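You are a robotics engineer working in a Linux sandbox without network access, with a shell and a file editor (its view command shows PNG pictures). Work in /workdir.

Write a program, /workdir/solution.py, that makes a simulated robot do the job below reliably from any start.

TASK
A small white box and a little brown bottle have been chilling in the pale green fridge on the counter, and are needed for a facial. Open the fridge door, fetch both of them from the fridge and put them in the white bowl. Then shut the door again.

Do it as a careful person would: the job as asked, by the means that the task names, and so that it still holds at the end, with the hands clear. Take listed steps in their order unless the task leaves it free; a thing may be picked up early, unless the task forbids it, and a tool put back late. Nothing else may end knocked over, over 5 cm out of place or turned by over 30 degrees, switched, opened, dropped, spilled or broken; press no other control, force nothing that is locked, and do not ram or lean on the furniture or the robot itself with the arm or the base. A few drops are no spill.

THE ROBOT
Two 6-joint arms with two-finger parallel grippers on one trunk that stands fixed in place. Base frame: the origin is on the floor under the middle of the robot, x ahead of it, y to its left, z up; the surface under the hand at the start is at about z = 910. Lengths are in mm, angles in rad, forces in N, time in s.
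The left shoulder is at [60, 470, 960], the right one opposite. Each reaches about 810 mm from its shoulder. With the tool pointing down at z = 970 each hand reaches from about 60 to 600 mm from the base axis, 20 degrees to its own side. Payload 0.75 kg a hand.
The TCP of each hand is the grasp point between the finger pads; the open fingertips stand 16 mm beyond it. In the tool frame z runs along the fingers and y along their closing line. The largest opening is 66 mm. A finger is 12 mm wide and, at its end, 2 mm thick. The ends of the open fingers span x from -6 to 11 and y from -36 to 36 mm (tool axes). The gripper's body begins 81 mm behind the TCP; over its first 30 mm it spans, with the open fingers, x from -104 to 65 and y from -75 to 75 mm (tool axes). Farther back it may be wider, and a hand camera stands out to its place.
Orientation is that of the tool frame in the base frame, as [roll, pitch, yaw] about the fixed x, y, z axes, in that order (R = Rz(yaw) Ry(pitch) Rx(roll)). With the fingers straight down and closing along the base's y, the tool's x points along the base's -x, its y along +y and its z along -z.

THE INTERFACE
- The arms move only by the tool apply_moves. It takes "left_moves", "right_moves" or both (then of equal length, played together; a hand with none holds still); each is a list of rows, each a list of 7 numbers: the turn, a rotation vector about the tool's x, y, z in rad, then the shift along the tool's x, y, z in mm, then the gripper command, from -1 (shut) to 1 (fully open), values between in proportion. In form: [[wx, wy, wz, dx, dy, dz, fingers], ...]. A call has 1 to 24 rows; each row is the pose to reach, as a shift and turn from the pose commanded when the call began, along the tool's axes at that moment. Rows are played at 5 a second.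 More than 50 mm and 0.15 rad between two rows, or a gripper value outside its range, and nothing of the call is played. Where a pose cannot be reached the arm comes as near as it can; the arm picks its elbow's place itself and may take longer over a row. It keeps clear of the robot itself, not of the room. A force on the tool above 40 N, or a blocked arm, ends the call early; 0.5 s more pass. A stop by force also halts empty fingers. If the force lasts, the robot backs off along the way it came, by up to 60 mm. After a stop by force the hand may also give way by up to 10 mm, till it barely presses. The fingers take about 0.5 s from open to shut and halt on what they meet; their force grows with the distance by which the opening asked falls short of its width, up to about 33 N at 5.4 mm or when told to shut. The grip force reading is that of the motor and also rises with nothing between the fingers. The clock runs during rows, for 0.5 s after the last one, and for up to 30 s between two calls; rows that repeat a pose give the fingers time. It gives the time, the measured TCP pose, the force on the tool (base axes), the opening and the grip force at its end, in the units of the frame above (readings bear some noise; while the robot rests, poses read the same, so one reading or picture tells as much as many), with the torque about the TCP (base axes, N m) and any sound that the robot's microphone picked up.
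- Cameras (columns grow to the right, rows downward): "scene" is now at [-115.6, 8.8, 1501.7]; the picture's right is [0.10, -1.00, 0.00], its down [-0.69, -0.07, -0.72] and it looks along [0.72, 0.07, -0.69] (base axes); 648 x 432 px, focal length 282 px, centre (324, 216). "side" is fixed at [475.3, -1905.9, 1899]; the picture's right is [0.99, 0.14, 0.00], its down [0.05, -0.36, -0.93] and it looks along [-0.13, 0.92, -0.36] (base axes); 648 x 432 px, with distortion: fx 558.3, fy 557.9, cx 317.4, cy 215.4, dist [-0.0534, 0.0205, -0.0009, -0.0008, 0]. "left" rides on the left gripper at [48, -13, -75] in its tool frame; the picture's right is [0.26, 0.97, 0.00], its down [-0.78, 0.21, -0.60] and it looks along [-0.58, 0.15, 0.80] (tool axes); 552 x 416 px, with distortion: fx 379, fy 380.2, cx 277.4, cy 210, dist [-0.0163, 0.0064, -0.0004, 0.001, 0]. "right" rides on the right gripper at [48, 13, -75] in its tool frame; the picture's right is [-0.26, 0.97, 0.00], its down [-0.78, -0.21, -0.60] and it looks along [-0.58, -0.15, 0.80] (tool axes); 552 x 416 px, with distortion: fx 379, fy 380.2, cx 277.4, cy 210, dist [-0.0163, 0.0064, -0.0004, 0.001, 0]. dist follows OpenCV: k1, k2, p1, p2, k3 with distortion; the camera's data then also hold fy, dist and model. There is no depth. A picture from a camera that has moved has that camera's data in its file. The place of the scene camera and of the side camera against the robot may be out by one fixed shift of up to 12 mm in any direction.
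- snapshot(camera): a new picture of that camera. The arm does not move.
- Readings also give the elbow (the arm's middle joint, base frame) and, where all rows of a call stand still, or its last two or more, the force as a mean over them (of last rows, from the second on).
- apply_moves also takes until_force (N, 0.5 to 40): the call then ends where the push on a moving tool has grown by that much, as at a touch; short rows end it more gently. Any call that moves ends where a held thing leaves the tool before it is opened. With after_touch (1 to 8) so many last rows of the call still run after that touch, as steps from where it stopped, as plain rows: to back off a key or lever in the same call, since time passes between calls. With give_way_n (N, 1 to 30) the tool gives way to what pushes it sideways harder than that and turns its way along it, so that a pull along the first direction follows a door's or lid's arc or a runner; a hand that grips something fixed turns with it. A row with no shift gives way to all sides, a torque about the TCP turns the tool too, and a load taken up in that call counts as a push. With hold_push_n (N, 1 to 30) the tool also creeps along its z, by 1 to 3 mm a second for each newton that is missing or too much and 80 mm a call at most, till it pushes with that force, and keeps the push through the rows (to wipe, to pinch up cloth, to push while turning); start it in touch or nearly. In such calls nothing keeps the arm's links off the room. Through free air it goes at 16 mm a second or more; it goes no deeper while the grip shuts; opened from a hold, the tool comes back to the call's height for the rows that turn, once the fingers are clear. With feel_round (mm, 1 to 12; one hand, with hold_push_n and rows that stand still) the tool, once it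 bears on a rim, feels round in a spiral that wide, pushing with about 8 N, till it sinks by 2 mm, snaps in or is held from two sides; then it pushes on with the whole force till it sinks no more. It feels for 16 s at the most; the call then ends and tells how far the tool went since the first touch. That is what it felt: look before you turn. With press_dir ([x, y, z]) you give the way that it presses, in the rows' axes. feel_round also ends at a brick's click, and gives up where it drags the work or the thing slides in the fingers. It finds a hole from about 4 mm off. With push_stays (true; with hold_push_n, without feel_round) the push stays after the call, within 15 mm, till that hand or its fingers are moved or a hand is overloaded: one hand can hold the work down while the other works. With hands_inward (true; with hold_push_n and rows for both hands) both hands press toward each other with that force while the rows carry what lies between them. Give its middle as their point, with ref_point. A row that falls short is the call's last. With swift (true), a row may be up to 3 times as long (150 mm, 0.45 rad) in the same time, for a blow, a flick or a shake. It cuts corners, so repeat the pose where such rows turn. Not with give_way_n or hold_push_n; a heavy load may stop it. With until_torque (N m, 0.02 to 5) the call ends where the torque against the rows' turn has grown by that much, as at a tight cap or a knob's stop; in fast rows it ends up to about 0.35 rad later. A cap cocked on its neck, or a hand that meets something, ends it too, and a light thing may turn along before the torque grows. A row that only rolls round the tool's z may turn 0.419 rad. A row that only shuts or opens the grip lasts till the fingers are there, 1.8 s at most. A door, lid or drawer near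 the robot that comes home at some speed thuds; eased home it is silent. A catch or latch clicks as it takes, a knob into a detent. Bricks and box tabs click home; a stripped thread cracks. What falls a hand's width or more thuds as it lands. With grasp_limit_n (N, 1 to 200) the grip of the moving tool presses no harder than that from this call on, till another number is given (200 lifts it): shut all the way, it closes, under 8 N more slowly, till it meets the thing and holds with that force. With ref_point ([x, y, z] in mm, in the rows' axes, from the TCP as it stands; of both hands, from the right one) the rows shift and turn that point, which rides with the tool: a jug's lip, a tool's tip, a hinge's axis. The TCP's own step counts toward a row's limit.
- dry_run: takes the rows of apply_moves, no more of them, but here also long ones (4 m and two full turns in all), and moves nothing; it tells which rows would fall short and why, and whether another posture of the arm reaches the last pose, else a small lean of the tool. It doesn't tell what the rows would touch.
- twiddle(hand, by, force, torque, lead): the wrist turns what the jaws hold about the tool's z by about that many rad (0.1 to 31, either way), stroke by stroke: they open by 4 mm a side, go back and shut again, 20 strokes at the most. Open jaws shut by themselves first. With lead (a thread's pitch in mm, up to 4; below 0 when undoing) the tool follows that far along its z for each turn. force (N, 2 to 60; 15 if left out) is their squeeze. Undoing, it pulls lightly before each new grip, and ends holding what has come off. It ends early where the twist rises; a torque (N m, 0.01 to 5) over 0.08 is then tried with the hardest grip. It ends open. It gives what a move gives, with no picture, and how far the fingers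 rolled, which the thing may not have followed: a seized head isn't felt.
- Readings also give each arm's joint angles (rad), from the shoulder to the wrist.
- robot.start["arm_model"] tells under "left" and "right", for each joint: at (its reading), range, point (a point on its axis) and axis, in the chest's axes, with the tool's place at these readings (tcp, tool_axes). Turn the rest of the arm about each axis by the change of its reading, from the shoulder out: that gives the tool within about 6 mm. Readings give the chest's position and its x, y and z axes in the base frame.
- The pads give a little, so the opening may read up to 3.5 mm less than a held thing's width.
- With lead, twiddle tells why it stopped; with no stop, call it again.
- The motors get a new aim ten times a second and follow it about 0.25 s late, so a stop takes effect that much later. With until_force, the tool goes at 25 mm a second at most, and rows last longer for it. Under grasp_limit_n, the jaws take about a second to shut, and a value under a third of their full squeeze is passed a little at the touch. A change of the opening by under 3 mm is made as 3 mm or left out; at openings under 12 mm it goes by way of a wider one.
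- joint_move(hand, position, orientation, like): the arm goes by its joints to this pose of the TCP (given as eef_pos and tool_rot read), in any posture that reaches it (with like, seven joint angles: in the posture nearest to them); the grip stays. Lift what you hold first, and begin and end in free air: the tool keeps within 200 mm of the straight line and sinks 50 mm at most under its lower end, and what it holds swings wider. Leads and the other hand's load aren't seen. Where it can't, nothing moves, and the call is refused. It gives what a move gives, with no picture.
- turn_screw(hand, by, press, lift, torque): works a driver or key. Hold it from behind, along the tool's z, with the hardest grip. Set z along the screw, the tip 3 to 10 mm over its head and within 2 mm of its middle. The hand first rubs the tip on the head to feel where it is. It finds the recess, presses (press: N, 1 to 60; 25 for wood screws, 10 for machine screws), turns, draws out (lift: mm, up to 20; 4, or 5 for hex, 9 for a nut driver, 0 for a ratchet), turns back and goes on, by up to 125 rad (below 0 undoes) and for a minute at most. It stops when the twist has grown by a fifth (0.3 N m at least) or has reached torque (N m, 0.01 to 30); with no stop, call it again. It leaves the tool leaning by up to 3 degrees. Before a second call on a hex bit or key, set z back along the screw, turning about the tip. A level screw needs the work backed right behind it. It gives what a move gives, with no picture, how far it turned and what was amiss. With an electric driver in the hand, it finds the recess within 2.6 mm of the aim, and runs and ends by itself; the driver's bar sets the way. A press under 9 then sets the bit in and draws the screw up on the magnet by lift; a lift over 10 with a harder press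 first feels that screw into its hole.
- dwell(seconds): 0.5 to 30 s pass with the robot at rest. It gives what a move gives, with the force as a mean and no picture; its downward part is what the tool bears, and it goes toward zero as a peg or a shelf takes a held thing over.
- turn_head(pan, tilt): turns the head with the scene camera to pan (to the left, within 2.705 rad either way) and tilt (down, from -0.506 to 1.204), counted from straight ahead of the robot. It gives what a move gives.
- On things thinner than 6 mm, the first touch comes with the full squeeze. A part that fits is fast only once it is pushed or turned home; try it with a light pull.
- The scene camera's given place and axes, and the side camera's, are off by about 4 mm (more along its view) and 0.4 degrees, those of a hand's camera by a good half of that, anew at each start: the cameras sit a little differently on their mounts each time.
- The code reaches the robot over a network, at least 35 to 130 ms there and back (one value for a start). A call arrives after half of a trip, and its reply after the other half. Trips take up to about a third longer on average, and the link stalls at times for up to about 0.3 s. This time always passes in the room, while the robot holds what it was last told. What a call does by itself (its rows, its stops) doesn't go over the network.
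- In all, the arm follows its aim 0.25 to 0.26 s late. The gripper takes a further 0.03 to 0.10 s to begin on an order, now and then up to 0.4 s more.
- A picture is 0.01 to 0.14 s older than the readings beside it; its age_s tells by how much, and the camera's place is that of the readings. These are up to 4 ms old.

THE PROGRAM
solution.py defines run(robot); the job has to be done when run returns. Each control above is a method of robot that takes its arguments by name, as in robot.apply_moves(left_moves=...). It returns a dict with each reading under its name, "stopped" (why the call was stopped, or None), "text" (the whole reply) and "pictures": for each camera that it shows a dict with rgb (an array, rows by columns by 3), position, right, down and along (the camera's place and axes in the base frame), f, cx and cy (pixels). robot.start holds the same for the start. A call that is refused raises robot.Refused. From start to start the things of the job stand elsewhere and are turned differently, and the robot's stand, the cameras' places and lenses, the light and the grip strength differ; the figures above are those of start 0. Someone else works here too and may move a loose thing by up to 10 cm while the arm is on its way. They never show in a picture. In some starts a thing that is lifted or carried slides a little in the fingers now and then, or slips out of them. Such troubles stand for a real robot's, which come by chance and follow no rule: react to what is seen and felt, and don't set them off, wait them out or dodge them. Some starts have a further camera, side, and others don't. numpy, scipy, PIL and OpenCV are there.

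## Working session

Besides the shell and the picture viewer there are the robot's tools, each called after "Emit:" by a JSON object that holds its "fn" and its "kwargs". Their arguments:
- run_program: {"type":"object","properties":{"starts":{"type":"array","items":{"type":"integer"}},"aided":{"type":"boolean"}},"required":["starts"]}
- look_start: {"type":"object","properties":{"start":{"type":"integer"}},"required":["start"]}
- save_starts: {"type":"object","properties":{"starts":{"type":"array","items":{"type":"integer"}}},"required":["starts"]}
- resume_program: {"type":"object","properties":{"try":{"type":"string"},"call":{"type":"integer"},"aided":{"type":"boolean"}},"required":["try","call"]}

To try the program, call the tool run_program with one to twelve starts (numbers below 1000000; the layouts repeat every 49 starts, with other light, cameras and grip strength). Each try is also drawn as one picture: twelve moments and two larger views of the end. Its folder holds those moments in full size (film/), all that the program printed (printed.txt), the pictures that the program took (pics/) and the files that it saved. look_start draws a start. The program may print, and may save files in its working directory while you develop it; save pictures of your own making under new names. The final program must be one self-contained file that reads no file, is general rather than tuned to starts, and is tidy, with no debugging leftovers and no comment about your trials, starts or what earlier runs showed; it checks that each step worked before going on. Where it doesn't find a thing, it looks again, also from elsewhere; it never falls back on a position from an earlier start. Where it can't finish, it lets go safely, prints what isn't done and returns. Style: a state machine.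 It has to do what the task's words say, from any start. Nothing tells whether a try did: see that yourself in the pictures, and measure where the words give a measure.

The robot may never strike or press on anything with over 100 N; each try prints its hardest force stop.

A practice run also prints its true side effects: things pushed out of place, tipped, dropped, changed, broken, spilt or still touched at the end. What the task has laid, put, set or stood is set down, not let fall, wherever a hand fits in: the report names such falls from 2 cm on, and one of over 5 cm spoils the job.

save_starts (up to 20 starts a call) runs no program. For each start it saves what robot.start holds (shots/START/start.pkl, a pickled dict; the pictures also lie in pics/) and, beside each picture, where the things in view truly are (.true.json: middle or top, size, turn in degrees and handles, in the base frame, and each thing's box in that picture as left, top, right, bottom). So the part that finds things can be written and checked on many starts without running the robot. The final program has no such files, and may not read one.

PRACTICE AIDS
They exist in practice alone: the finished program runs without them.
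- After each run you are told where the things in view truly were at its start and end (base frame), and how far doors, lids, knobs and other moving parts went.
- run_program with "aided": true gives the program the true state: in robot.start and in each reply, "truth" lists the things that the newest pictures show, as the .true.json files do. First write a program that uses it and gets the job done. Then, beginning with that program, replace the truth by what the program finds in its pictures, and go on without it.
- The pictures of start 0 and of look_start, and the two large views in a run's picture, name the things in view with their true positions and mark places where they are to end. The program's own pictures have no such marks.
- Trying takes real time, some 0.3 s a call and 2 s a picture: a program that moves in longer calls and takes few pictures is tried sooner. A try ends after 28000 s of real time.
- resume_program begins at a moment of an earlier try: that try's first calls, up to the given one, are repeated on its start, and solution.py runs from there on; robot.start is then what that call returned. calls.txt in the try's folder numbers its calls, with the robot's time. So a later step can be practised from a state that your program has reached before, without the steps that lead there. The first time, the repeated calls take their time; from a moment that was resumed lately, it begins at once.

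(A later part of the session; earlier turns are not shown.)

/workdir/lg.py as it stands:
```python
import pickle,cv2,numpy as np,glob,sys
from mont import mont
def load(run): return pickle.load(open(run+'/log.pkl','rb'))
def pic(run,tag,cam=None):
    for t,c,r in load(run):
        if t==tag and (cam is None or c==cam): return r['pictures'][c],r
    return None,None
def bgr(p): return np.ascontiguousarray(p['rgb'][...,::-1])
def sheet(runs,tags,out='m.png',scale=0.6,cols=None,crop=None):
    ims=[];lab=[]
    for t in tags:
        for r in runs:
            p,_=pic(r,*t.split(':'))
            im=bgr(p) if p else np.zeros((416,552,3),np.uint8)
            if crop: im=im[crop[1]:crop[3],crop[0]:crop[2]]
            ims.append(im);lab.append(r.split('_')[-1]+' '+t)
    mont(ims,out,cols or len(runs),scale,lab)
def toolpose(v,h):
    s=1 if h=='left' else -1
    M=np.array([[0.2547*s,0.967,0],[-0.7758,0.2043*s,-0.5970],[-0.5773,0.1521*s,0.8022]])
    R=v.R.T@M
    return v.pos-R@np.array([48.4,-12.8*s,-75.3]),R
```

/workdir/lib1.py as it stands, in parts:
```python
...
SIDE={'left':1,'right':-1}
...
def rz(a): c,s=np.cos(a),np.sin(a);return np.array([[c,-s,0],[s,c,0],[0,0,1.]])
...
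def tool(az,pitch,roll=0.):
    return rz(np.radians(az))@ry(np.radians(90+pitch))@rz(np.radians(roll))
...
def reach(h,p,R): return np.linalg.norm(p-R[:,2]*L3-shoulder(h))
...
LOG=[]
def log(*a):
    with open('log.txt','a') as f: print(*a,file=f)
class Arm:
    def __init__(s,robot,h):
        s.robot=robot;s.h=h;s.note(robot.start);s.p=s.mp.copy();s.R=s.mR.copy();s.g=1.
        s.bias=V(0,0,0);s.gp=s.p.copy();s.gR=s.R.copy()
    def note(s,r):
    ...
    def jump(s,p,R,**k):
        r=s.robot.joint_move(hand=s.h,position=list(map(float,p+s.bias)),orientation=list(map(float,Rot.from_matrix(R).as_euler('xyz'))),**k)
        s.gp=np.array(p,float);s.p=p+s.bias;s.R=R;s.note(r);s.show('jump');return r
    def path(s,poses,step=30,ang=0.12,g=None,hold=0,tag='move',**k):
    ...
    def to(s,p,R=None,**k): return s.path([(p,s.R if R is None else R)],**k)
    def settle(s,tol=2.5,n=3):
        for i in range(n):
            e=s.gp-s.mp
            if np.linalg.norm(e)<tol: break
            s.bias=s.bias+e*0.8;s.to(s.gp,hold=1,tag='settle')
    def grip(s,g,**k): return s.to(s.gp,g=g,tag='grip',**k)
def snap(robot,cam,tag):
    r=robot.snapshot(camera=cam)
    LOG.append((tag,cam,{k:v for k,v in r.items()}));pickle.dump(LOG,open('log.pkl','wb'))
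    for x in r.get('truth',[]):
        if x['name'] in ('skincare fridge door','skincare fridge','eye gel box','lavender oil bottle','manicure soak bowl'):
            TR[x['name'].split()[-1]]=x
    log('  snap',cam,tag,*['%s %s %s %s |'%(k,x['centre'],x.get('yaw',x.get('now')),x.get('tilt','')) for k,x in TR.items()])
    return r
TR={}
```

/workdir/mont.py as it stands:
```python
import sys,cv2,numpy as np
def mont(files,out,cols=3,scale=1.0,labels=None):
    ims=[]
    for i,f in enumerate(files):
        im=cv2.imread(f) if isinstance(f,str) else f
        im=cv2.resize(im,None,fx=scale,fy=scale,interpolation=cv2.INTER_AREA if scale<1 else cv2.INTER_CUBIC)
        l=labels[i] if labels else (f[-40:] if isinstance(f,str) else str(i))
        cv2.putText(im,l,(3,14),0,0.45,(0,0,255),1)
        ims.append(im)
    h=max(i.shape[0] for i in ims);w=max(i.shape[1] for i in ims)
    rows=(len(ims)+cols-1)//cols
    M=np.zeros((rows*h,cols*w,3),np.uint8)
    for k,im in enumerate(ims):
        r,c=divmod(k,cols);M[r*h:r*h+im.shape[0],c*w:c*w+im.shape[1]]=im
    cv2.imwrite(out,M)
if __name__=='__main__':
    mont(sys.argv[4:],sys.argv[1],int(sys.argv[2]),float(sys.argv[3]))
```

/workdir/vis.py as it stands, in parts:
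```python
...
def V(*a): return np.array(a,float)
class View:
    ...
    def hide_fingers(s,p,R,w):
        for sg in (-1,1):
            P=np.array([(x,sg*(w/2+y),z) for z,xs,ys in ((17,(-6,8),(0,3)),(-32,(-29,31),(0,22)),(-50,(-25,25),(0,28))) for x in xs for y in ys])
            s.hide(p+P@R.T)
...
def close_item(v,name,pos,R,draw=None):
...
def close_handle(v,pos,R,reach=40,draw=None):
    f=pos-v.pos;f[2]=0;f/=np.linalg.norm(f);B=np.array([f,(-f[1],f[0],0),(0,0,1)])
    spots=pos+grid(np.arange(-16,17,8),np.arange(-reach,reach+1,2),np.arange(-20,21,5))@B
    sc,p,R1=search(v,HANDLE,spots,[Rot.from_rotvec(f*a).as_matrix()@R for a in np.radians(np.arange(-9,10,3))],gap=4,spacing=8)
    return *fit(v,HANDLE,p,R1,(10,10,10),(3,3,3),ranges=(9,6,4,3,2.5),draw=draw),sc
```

```bash
cd /workdir; sed -i 's/BAR=lathe(.*/BAR=lathe([(2,-55),(4.0,-53),(4.9,-50),(4.9,50),(4.0,53),(2,55)],16)/' vis.py
python3 - <<'E'
s=open('/workdir/lib1.py').read()
s=s.replace("LOG.append((tag,cam,{k:v for k,v in r.items()}));pickle.dump(LOG,open('log.pkl','wb'))","r=dict(r);r['arms']={a.h:(a.mp,a.mR,a.r[a.h+'_grip_width'],a.r[a.h+'_joint angles']) for a in ARMS}\n    with open('log.pkl','ab') as f: pickle.dump((tag,cam,r),f)")
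s=s.replace("s.bias=V(0,0,0);","ARMS.append(s);s.bias=V(0,0,0);").replace("LOG=[]","ARMS=[]")
open('/workdir/lib1.py','w').write(s)
s=open('/workdir/lg.py').read()
s=s.replace("def load(run): return pickle.load(open(run+'/log.pkl','rb'))","""def load(run):
    out=[]
    with open(run+'/log.pkl','rb') as f:
        while 1:
            try: x=pickle.load(f)
            except EOFError: break
            if isinstance(x,list): return x
            out.append(x)
    return out""")
open('/workdir/lg.py','w').write(s)
E
cat > e3.py <<'E'
def opening(w): return w/33-1
def handview(robot,A,tag):
    r=snap(robot,A.h,tag);v=View(r['pictures'][A.h]);v.hide_fingers(A.mp,A.mR,A.r[A.h+'_grip_width']);return v
def run(robot):
    L=Arm(robot,'left');R=Arm(robot,'right')
    for A in (L,R):
        A.bias=V(0,0,6)
        A.to(V(260,SIDE[A.h]*450,1200),tool(0,75),step=45)
    robot.turn_head(pan=0.12,tilt=0.35);snap(robot,'scene','high')
    robot.turn_head(pan=0.12,tilt=0.7);snap(robot,'scene','clear')
    d=TR['door'];piv=V(*d['pivot']);h=V(*d['handles'][0]);F=piv+(170,132,0)
    # left: look at the door, then press on the top
    T=tool(-30,25);L.path([(h-T[:,2]*130+V(0,0,40),T),(h-T[:,2]*110,T)],step=45,hold=1);L.settle()
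    p,R1,q,sc=close_handle(handview(robot,L,'handle110'),h,np.eye(3));offL=p-h;log('offL',offL,q,sc)
    t=F+(-100,100,310+24)+offL;T=tool(-55,15)
    L.path([(t-T[:,2]*120+V(0,0,-10),T),(t-T[:,2]*50+V(0,0,10),T),(t+V(0,0,15),T)],step=40,g=-0.9,hold=1);L.settle();snap(robot,'left','top')
    # right: handle
    h=h-V(0,0,15)
    for az0,p0 in [(20,20),(25,15),(30,12),(35,8),(40,5),(42,3)]:
        if reach('right',h,tool(az0,p0))<585: break
    T=tool(az0,p0);off=V(0,0,0)
    R.path([(h-T[:,2]*150+V(0,-60,60),tool(az0,p0+15)),(h-T[:,2]*110,T)],step=45,hold=1);R.settle()
    for dist,nxt,w in ((110,50,66),(50,20,44),(20,0,36)):
        p,R1,q,sc=close_handle(handview(robot,R,'handle%d'%dist),h+V(0,0,15)+off,np.eye(3),45 if dist==110 else 16);log('offR',p-h-V(0,0,15),q,sc)
        if q>0.5: off=p-h-V(0,0,15)
        R.to(h+off-T[:,2]*(nxt+2),hold=1,step=20,g=opening(w if nxt else 30));R.settle(n=2)
    handview(robot,R,'handle0')
    R.grip(-1,hold=2);handview(robot,R,'held')
    L.to(L.gp,hold=9,hold_push_n=20,press_dir=list(map(float,L.R.T@V(0,0,-1))),push_stays=True,tag='press')
    snap(robot,'scene','press')
    q0=R.gp.copy();pv=piv+off
    def arc(th): return pv+rz(np.radians(th))@(q0-pv),tool(az0+(85-az0)*th/95,p0+(38-p0)*min(1,th/40))
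    for th in (2,4,6,8,10,12):
        R.path([arc(th)],step=5,tag='pull')
    snap(robot,'scene','door12')
    L.to(L.gp+V(0,0,45),tag='lift');L.to(L.gp-L.R[:,2]*100,step=40);L.jump(V(260,450,1200),tool(0,75))
    R.path([arc(th) for th in np.arange(15,96,4)],step=25,tag='swing');snap(robot,'scene','open')
    if TR['door']['now']<60: return
    # the bottle, carried about to see how the readings differ from the truth
    c=V(*TR['bottle']['centre'][:2],958)
    for az in range(-5,-60,-5):
        T=tool(az,25)
        if reach('left',c+V(0,0,66),T)<590: break
    f=rz(np.radians(az))[:,0];off=V(0,0,0);G=V(0,0,66)
    L.path([(c+G-f*130+V(0,40,110),T),(c+G-f*100,T)],step=45,g=1,hold=1);L.settle()
    for dist,nxt in ((100,50),(50,25),(25,0)):
        b=close_item(handview(robot,L,'bottle%d'%dist),'bottle',c+off,np.eye(3))
        if b:
            o=b[0]+b[1]@G-G-c;log('off',o,b[2])
            if b[2]>0.4: off=o
        L.to(c+G+off-f*nxt,hold=1,step=20,g=opening(50));L.settle(n=2)
    handview(robot,L,'bottle0')
    L.grip(-1,hold=2,grasp_limit_n=15);handview(robot,L,'held');snap(robot,'scene','grasped')
    L.to(L.gp+V(0,0,15));snap(robot,'scene','tour');L.to(L.gp-f*100+V(0,0,30));snap(robot,'scene','tour')
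    for P,a in [((400,100,1080),-20),((400,100,1080),10),((350,220,1080),-30),((350,220,1080),0),((300,300,1080),0),((450,300,1100),0),((450,300,1100),-25),((350,220,1130),0),((350,220,1070),0),((400,100,1080),-20)]:
        L.to(V(*P),tool(a,25),hold=1);snap(robot,'scene','tour')
E
(cat lib1.py; grep -v "^def V(" vis.py; cat e3.py) > solution.py
```

```text
(no output)
```

Emit:
{"fn": "run_program", "kwargs": {"starts": [10,15,29,8,46], "aided": true}}

```text
start 10: the program ran to its end; ended at 80 s after 77 calls; force stops 0; side effects: lavender oil is still touched; mini fridge door is still touched; picture: runs/006_start10/film.png
truly, at the start (base frame, mm): skincare fridge door middle [463.0, -149.0, 1070.0], turned to 0.0 degrees (shut 0.0, open 115.0); manicure soak bowl middle [345.0, 131.0, 938.0], turned 146.0 degrees; almond oil bottle middle [430.0, 510.0, 979.0], turned -90.0 degrees; coconut oil bottle middle [430.0, 410.0, 979.0], turned -90.0 degrees; cooling globe middle [400.0, 310.0, 972.0], turned 90.0 degrees; teal wax pot middle [400.0, 630.0, 954.0], turned 90.0 degrees; skincare fridge power switch middle [530.0, -289.0, 960.0], turned to -10.0 degrees (shut -10.0, open 10.0); cooling globe middle [520.0, 310.0, 972.0], turned 90.0 degrees; skincare fridge middle [620.0, -150.0, 1065.0], turned -90.0 degrees; massage oil warmer power switch middle [626.0, 455.0, 945.0], turned to -10.0 degrees (shut -10.0, open 10.0); massage oil warmer middle [680.0, 450.0, 965.0], turned -90.0 degrees
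truly, at the end (base frame, mm): skincare fridge door middle [316.0, -282.0, 1071.0], turned to 95.7 degrees (shut 0.0, open 115.0); lavender oil bottle middle [388.0, 93.0, 1066.0], turned 96.0 degrees; manicure soak bowl middle [345.0, 131.0, 938.0], turned 146.0 degrees; eye gel box middle [500.0, -169.0, 1011.0], turned 90.0 degrees; cooling globe middle [400.0, 310.0, 972.0], turned 90.0 degrees; cooling globe middle [520.0, 310.0, 972.0], turned 90.0 degrees; coconut oil bottle middle [430.0, 410.0, 979.0], turned -90.0 degrees; skincare fridge middle [620.0, -150.0, 1065.0], turned -90.0 degrees; almond oil bottle middle [430.0, 510.0, 979.0], turned -90.0 degrees; skincare fridge cord middle [793.0, -44.0, 938.0]
truly, parts that move: skincare fridge door turns from 0 (shut) to 115 (open) degrees: 0 at the start, 0 to 95.7 on the way, 95.7 at the end; skincare fridge power switch turns from -10 (shut) to 10 (open) degrees: -10 at the start, -10 to -10 on the way, -10 at the end; massage oil warmer power switch turns from -10 (shut) to 10 (open) degrees: -10 at the start, -10 to -10 on the way, -10 at the end; jade roller stone turns from 0 (shut) to 360 (open) degrees: 1.6 at the start, 1.6 to 1.6 on the way, 1.6 at the end; top right warming counter drawer slides from 0 (shut) to 475 (open) mm: 0 at the start, 0 to 0 on the way, 0 at the end

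start 15: the program ran to its end; ended at 46 s after 40 calls; force stops 2, the hardest at 40 N; side effects: mini fridge was pushed out of place; mini fridge door is still touched; picture: runs/006_start15/film.png
truly, at the start (base frame, mm): skincare fridge door middle [513.0, -49.0, 1070.0], turned to 0.0 degrees (shut 0.0, open 115.0); manicure soak bowl middle [378.0, 132.0, 938.0], turned 133.0 degrees; coconut oil bottle middle [480.0, 510.0, 979.0], turned -90.0 degrees; cooling globe middle [450.0, 410.0, 972.0], turned 90.0 degrees; almond oil bottle middle [480.0, 610.0, 979.0], turned -90.0 degrees; cooling globe middle [570.0, 410.0, 972.0], turned 90.0 degrees; teal wax pot middle [450.0, 730.0, 954.0], turned 90.0 degrees; skincare fridge power switch middle [580.0, -189.0, 960.0], turned to -10.0 degrees (shut -10.0, open 10.0); jade roller stone middle [600.0, 295.0, 921.0], turned to 1.6 degrees (shut 0.0, open 360.0); skincare fridge middle [670.0, -50.0, 1065.0], turned -90.0 degrees; massage oil warmer power switch middle [676.0, 555.0, 945.0], turned to -10.0 degrees (shut -10.0, open 10.0)
truly, at the end (base frame, mm): skincare fridge door middle [389.0, -224.0, 1070.0], turned to 31.1 degrees (shut 0.0, open 115.0); lavender oil bottle middle [418.0, -106.0, 1005.0], turned 138.0 degrees; manicure soak bowl middle [378.0, 132.0, 938.0], turned 133.0 degrees; eye gel box middle [467.0, -149.0, 1010.0], turned 138.0 degrees; skincare fridge power switch middle [576.0, -206.0, 960.0], turned to -10.0 degrees (shut -10.0, open 10.0); cooling globe middle [450.0, 410.0, 972.0], turned 90.0 degrees; coconut oil bottle middle [480.0, 510.0, 979.0], turned -90.0 degrees; skincare fridge middle [533.0, -46.0, 1065.0], turned -42.0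 degrees; almond oil bottle middle [480.0, 610.0, 979.0], turned -90.0 degrees; cooling globe middle [570.0, 410.0, 972.0], turned 90.0 degrees; teal wax pot middle [450.0, 730.0, 954.0], turned 90.0 degrees
truly, parts that move: skincare fridge door turns from 0 (shut) to 115 (open) degrees: 0 at the start, 0 to 31.1 on the way, 31.1 at the end; skincare fridge power switch turns from -10 (shut) to 10 (open) degrees: -10 at the start, -10 to -10 on the way, -10 at the end; jade roller stone turns from 0 (shut) to 360 (open) degrees: 1.6 at the start, 1.6 to 1.6 on the way, 1.6 at the end; massage oil warmer power switch turns from -10 (shut) to 10 (open) degrees: -10 at the start, -10 to -10 on the way, -10 at the end

start 29: the program ran to its end; ended at 82 s after 83 calls; force stops 1, the hardest at 40 N; side effects: lavender oil is still touched; mini fridge door is still touched; picture: runs/006_start29/film.png
truly, at the start (base frame, mm): skincare fridge door middle [513.0, -99.0, 1070.0], turned to 0.0 degrees (shut 0.0, open 115.0); manicure soak bowl middle [405.0, 193.0, 938.0], turned -114.0 degrees; coconut oil bottle middle [480.0, 460.0, 979.0], turned -90.0 degrees; almond oil bottle middle [480.0, 560.0, 979.0], turned -90.0 degrees; cooling globe middle [450.0, 360.0, 972.0], turned 90.0 degrees; teal wax pot middle [450.0, 680.0, 954.0], turned 90.0 degrees; cooling globe middle [570.0, 360.0, 972.0], turned 90.0 degrees; skincare fridge middle [670.0, -100.0, 1065.0], turned -90.0 degrees; massage oil warmer power switch middle [676.0, 505.0, 945.0], turned to -10.0 degrees (shut -10.0, open 10.0); jade roller stone middle [600.0, 245.0, 921.0], turned to 1.6 degrees (shut 0.0, open 360.0)
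truly, at the end (base frame, mm): skincare fridge door middle [354.0, -222.0, 1076.0], turned to 84.0 degrees (shut 0.0, open 115.0); lavender oil bottle middle [398.0, 111.0, 1058.0], turned 96.0 degrees; manicure soak bowl middle [405.0, 193.0, 938.0], turned -114.0 degrees; eye gel box middle [528.0, -125.0, 1014.0], turned 94.0 degrees; cooling globe middle [450.0, 360.0, 972.0], turned 90.0 degrees; cooling globe middle [570.0, 360.0, 972.0], turned 90.0 degrees; skincare fridge middle [648.0, -97.0, 1067.0], turned -86.0 degrees; coconut oil bottle middle [480.0, 460.0, 979.0], turned -90.0 degrees
truly, parts that move: skincare fridge door turns from 0 (shut) to 115 (open) degrees: 0 at the start, 0 to 84 on the way, 84 at the end; massage oil warmer power switch turns from -10 (shut) to 10 (open) degrees: -10 at the start, -10 to -10 on the way, -10 at the end; jade roller stone turns from 0 (shut) to 360 (open) degrees: 1.6 at the start, 1.6 to 1.6 on the way, 1.6 at the end

start 8: the program ran to its end; ended at 48 s after 41 calls; force stops 1, the hardest at 40 N; side effects: none; picture: runs/006_start8/film.png
truly, at the start (base frame, mm): skincare fridge door middle [563.0, 51.0, 1070.0], turned to 0.0 degrees (shut 0.0, open 115.0); manicure soak bowl middle [520.0, 339.0, 938.0], turned 76.0 degrees; cooling globe middle [500.0, 510.0, 972.0], turned 90.0 degrees
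truly, at the end (base frame, mm): skincare fridge door middle [567.0, 67.0, 1070.0], turned to 0.0 degrees (shut 0.0, open 115.0); manicure soak bowl middle [520.0, 339.0, 938.0], turned 76.0 degrees; cooling globe middle [500.0, 510.0, 972.0], turned 90.0 degrees; coconut oil bottle middle [530.0, 610.0, 979.0], turned -90.0 degrees; almond oil bottle middle [530.0, 710.0, 979.0], turned -90.0 degrees; cooling globe middle [620.0, 510.0, 972.0], turned 90.0 degrees
truly, parts that move: skincare fridge door turns from 0 (shut) to 115 (open) degrees: 0 at the start, 0 to 0 on the way, 0 at the end; jade roller stone turns from 0 (shut) to 360 (open) degrees: 1.6 at the start, 1.6 to 1.6 on the way, 1.6 at the end

start 46: the program ran to its end; ended at 82 s after 80 calls; force stops 1, the hardest at 40 N; side effects: lavender oil is still touched; mini fridge door is still touched; picture: runs/006_start46/film.png
truly, at the start (base frame, mm): skincare fridge door middle [463.0, -49.0, 1070.0], turned to 0.0 degrees (shut 0.0, open 115.0); manicure soak bowl middle [429.0, 246.0, 938.0], turned -179.0 degrees; skincare fridge power switch middle [530.0, -189.0, 960.0], turned to -10.0 degrees (shut -10.0, open 10.0); skincare fridge middle [620.0, -50.0, 1065.0], turned -90.0 degrees; jade roller middle [550.0, 233.0, 918.0], turned 180.0 degrees; cooling globe middle [400.0, 410.0, 972.0], turned 90.0 degrees; jade roller stone middle [550.0, 295.0, 921.0], turned to 1.6 degrees (shut 0.0, open 360.0)
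truly, at the end (base frame, mm): skincare fridge door middle [316.0, -194.0, 1062.0], turned to 83.6 degrees (shut 0.0, open 115.0); lavender oil bottle middle [384.0, 97.0, 1057.0], turned 78.0 degrees; manicure soak bowl middle [429.0, 246.0, 938.0], turned -179.0 degrees; eye gel box middle [485.0, -83.0, 1011.0], turned 98.0 degrees; skincare fridge middle [598.0, -47.0, 1070.0], turned -82.0 degrees; jade roller stone middle [550.0, 295.0, 921.0], turned to 1.6 degrees (shut 0.0, open 360.0); skincare fridge power switch middle [534.0, -196.0, 961.0], turned to -10.0 degrees (shut -10.0, open 10.0); cooling globe middle [400.0, 410.0, 972.0], turned 90.0 degrees; cooling globe middle [520.0, 410.0, 972.0], turned 90.0 degrees; coconut oil bottle middle [430.0, 510.0, 979.0], turned -90.0 degrees; skincare fridge plug middle [834.0, 70.0, 1050.0], turned -90.0 degrees
truly, parts that move: skincare fridge door turns from 0 (shut) to 115 (open) degrees: 0 at the start, 0 to 83.7 on the way, 83.6 at the end; skincare fridge power switch turns from -10 (shut) to 10 (open) degrees: -10 at the start, -10 to -10 on the way, -10 at the end; jade roller stone turns from 0 (shut) to 360 (open) degrees: 1.6 at the start, 1.6 to 1.6 on the way, 1.6 at the end
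```

```bash
cd /workdir; ls; ls runs; cat lib1.py; cat e3.py
```

```text
cam.py
e1.py
e2.py
e3.py
kin.py
lg.py
lib0.py
lib1.py
m.png
m2.png
mont.py
pics
runs
shots
solution.py
start0
summ.py
t1.py
t2.py
t3.py
t4.py
vis.py
004_start0
005_start1
005_start10
005_start15
005_start19
005_start26
005_start29
006_start10
006_start15
006_start29
006_start46
006_start8
import numpy as np, pickle, time
from scipy.spatial.transform import Rotation as Rot
SIDE={'left':1,'right':-1}
L1=np.hypot(60,300);A1=np.arctan2(60,300);L2=300.;L3=200.
def rz(a): c,s=np.cos(a),np.sin(a);return np.array([[c,-s,0],[s,c,0],[0,0,1.]])
def ry(a): c,s=np.cos(a),np.sin(a);return np.array([[c,0,s],[0,1,0],[-s,0,c]])
def tool(az,pitch,roll=0.):
    return rz(np.radians(az))@ry(np.radians(90+pitch))@rz(np.radians(roll))
def V(*a): return np.array(a,float)
def shoulder(h): return np.array([60.,470.*SIDE[h],960.])
def reach(h,p,R): return np.linalg.norm(p-R[:,2]*L3-shoulder(h))
np.set_printoptions(precision=1,suppress=True,linewidth=200)
ARMS=[]
def log(*a):
    with open('log.txt','a') as f: print(*a,file=f)
class Arm:
    def __init__(s,robot,h):
        s.robot=robot;s.h=h;s.note(robot.start);s.p=s.mp.copy();s.R=s.mR.copy();s.g=1.
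        ARMS.append(s);s.bias=V(0,0,0);s.gp=s.p.copy();s.gR=s.R.copy()
    def note(s,r):
        s.r=r;h=s.h
        s.mp=np.array(r[h+'_eef_pos']);s.mR=Rot.from_euler('xyz',r[h+'_tool_rot']).as_matrix()
    def show(s,tag):
        r=s.r;h=s.h
        extra=[l for l in r['text'].split('\n') if not l.startswith(('left','right','chest','head','time_s','truth'))]
        log(tag,h[0],'t',r['time_s'],'goal',s.gp,'err',s.mp-s.gp,'sag',s.mp-s.p,'rot',np.degrees(Rot.from_matrix(s.mR@s.R.T).as_rotvec()),'F',r[h+'_contact_force'],'w',r[h+'_grip_width'],'gf',r[h+'_finger_force'],'q',np.round(r[h+'_joint angles'],2).tolist(),r['stopped'] or '',*extra)
    def jump(s,p,R,**k):
        r=s.robot.joint_move(hand=s.h,position=list(map(float,p+s.bias)),orientation=list(map(float,Rot.from_matrix(R).as_euler('xyz'))),**k)
        s.gp=np.array(p,float);s.p=p+s.bias;s.R=R;s.note(r);s.show('jump');return r
    def path(s,poses,step=30,ang=0.12,g=None,hold=0,tag='move',**k):
        if g is not None: s.g=g
        pts=[];p0,R0=s.p,s.R
        for p,R in poses:
            p=np.array(p,float)+s.bias;w=Rot.from_matrix(R0.T@R).as_rotvec()
            n=max(1,int(np.ceil(max(np.linalg.norm(p-p0)/step,np.linalg.norm(w)/ang))))
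            for i in range(1,n+1): pts.append((p0+(p-p0)*i/n,R0@Rot.from_rotvec(w*i/n).as_matrix()))
            p0,R0=p,R
        pts+=[pts[-1]]*hold
        while pts:
            ch,pts=pts[:24],pts[24:]
            rows=[[*map(float,Rot.from_matrix(s.R.T@R).as_rotvec()),*map(float,s.R.T@(p-s.p)),float(s.g)] for p,R in ch]
            r=s.robot.apply_moves(**{s.h+'_moves':rows},**k)
            s.p,s.R=ch[-1];s.gp=s.p-s.bias;s.note(r);s.show(tag)
            if r['stopped']:
                s.p=s.mp+s.bias;s.gp=s.mp.copy()
                break
        return r
    def to(s,p,R=None,**k): return s.path([(p,s.R if R is None else R)],**k)
    def settle(s,tol=2.5,n=3):
        for i in range(n):
            e=s.gp-s.mp
            if np.linalg.norm(e)<tol: break
            s.bias=s.bias+e*0.8;s.to(s.gp,hold=1,tag='settle')
    def grip(s,g,**k): return s.to(s.gp,g=g,tag='grip',**k)
def snap(robot,cam,tag):
    r=robot.snapshot(camera=cam)
    r=dict(r);r['arms']={a.h:(a.mp,a.mR,a.r[a.h+'_grip_width'],a.r[a.h+'_joint angles']) for a in ARMS}
    with open('log.pkl','ab') as f: pickle.dump((tag,cam,r),f)
    for x in r.get('truth',[]):
        if x['name'] in ('skincare fridge door','skincare fridge','eye gel box','lavender oil bottle','manicure soak bowl'):
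            TR[x['name'].split()[-1]]=x
    log('  snap',cam,tag,*['%s %s %s %s |'%(k,x['centre'],x.get('yaw',x.get('now')),x.get('tilt','')) for k,x in TR.items()])
    return r
TR={}
def opening(w): return w/33-1
def handview(robot,A,tag):
    r=snap(robot,A.h,tag);v=View(r['pictures'][A.h]);v.hide_fingers(A.mp,A.mR,A.r[A.h+'_grip_width']);return v
def run(robot):
    L=Arm(robot,'left');R=Arm(robot,'right')
    for A in (L,R):
        A.bias=V(0,0,6)
        A.to(V(260,SIDE[A.h]*450,1200),tool(0,75),step=45)
    robot.turn_head(pan=0.12,tilt=0.35);snap(robot,'scene','high')
    robot.turn_head(pan=0.12,tilt=0.7);snap(robot,'scene','clear')
    d=TR['door'];piv=V(*d['pivot']);h=V(*d['handles'][0]);F=piv+(170,132,0)
    # left: look at the door, then press on the top
    T=tool(-30,25);L.path([(h-T[:,2]*130+V(0,0,40),T),(h-T[:,2]*110,T)],step=45,hold=1);L.settle()
    p,R1,q,sc=close_handle(handview(robot,L,'handle110'),h,np.eye(3));offL=p-h;log('offL',offL,q,sc)
    t=F+(-100,100,310+24)+offL;T=tool(-55,15)
    L.path([(t-T[:,2]*120+V(0,0,-10),T),(t-T[:,2]*50+V(0,0,10),T),(t+V(0,0,15),T)],step=40,g=-0.9,hold=1);L.settle();snap(robot,'left','top')
    # right: handle
    h=h-V(0,0,15)
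    for az0,p0 in [(20,20),(25,15),(30,12),(35,8),(40,5),(42,3)]:
        if reach('right',h,tool(az0,p0))<585: break
    T=tool(az0,p0);off=V(0,0,0)
    R.path([(h-T[:,2]*150+V(0,-60,60),tool(az0,p0+15)),(h-T[:,2]*110,T)],step=45,hold=1);R.settle()
    for dist,nxt,w in ((110,50,66),(50,20,44),(20,0,36)):
        p,R1,q,sc=close_handle(handview(robot,R,'handle%d'%dist),h+V(0,0,15)+off,np.eye(3),45 if dist==110 else 16);log('offR',p-h-V(0,0,15),q,sc)
        if q>0.5: off=p-h-V(0,0,15)
        R.to(h+off-T[:,2]*(nxt+2),hold=1,step=20,g=opening(w if nxt else 30));R.settle(n=2)
    handview(robot,R,'handle0')
    R.grip(-1,hold=2);handview(robot,R,'held')
    L.to(L.gp,hold=9,hold_push_n=20,press_dir=list(map(float,L.R.T@V(0,0,-1))),push_stays=True,tag='press')
    snap(robot,'scene','press')
    q0=R.gp.copy();pv=piv+off
    def arc(th): return pv+rz(np.radians(th))@(q0-pv),tool(az0+(85-az0)*th/95,p0+(38-p0)*min(1,th/40))
    for th in (2,4,6,8,10,12):
        R.path([arc(th)],step=5,tag='pull')
    snap(robot,'scene','door12')
    L.to(L.gp+V(0,0,45),tag='lift');L.to(L.gp-L.R[:,2]*100,step=40);L.jump(V(260,450,1200),tool(0,75))
    R.path([arc(th) for th in np.arange(15,96,4)],step=25,tag='swing');snap(robot,'scene','open')
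    if TR['door']['now']<60: return
    # the bottle, carried about to see how the readings differ from the truth
    c=V(*TR['bottle']['centre'][:2],958)
    for az in range(-5,-60,-5):
        T=tool(az,25)
        if reach('left',c+V(0,0,66),T)<590: break
    f=rz(np.radians(az))[:,0];off=V(0,0,0);G=V(0,0,66)
    L.path([(c+G-f*130+V(0,40,110),T),(c+G-f*100,T)],step=45,g=1,hold=1);L.settle()
    for dist,nxt in ((100,50),(50,25),(25,0)):
        b=close_item(handview(robot,L,'bottle%d'%dist),'bottle',c+off,np.eye(3))
        if b:
            o=b[0]+b[1]@G-G-c;log('off',o,b[2])
            if b[2]>0.4: off=o
        L.to(c+G+off-f*nxt,hold=1,step=20,g=opening(50));L.settle(n=2)
    handview(robot,L,'bottle0')
    L.grip(-1,hold=2,grasp_limit_n=15);handview(robot,L,'held');snap(robot,'scene','grasped')
    L.to(L.gp+V(0,0,15));snap(robot,'scene','tour');L.to(L.gp-f*100+V(0,0,30));snap(robot,'scene','tour')
    for P,a in [((400,100,1080),-20),((400,100,1080),10),((350,220,1080),-30),((350,220,1080),0),((300,300,1080),0),((450,300,1100),0),((450,300,1100),-25),((350,220,1130),0),((350,220,1070),0),((400,100,1080),-20)]:
        L.to(V(*P),tool(a,25),hold=1);snap(robot,'scene','tour')
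```

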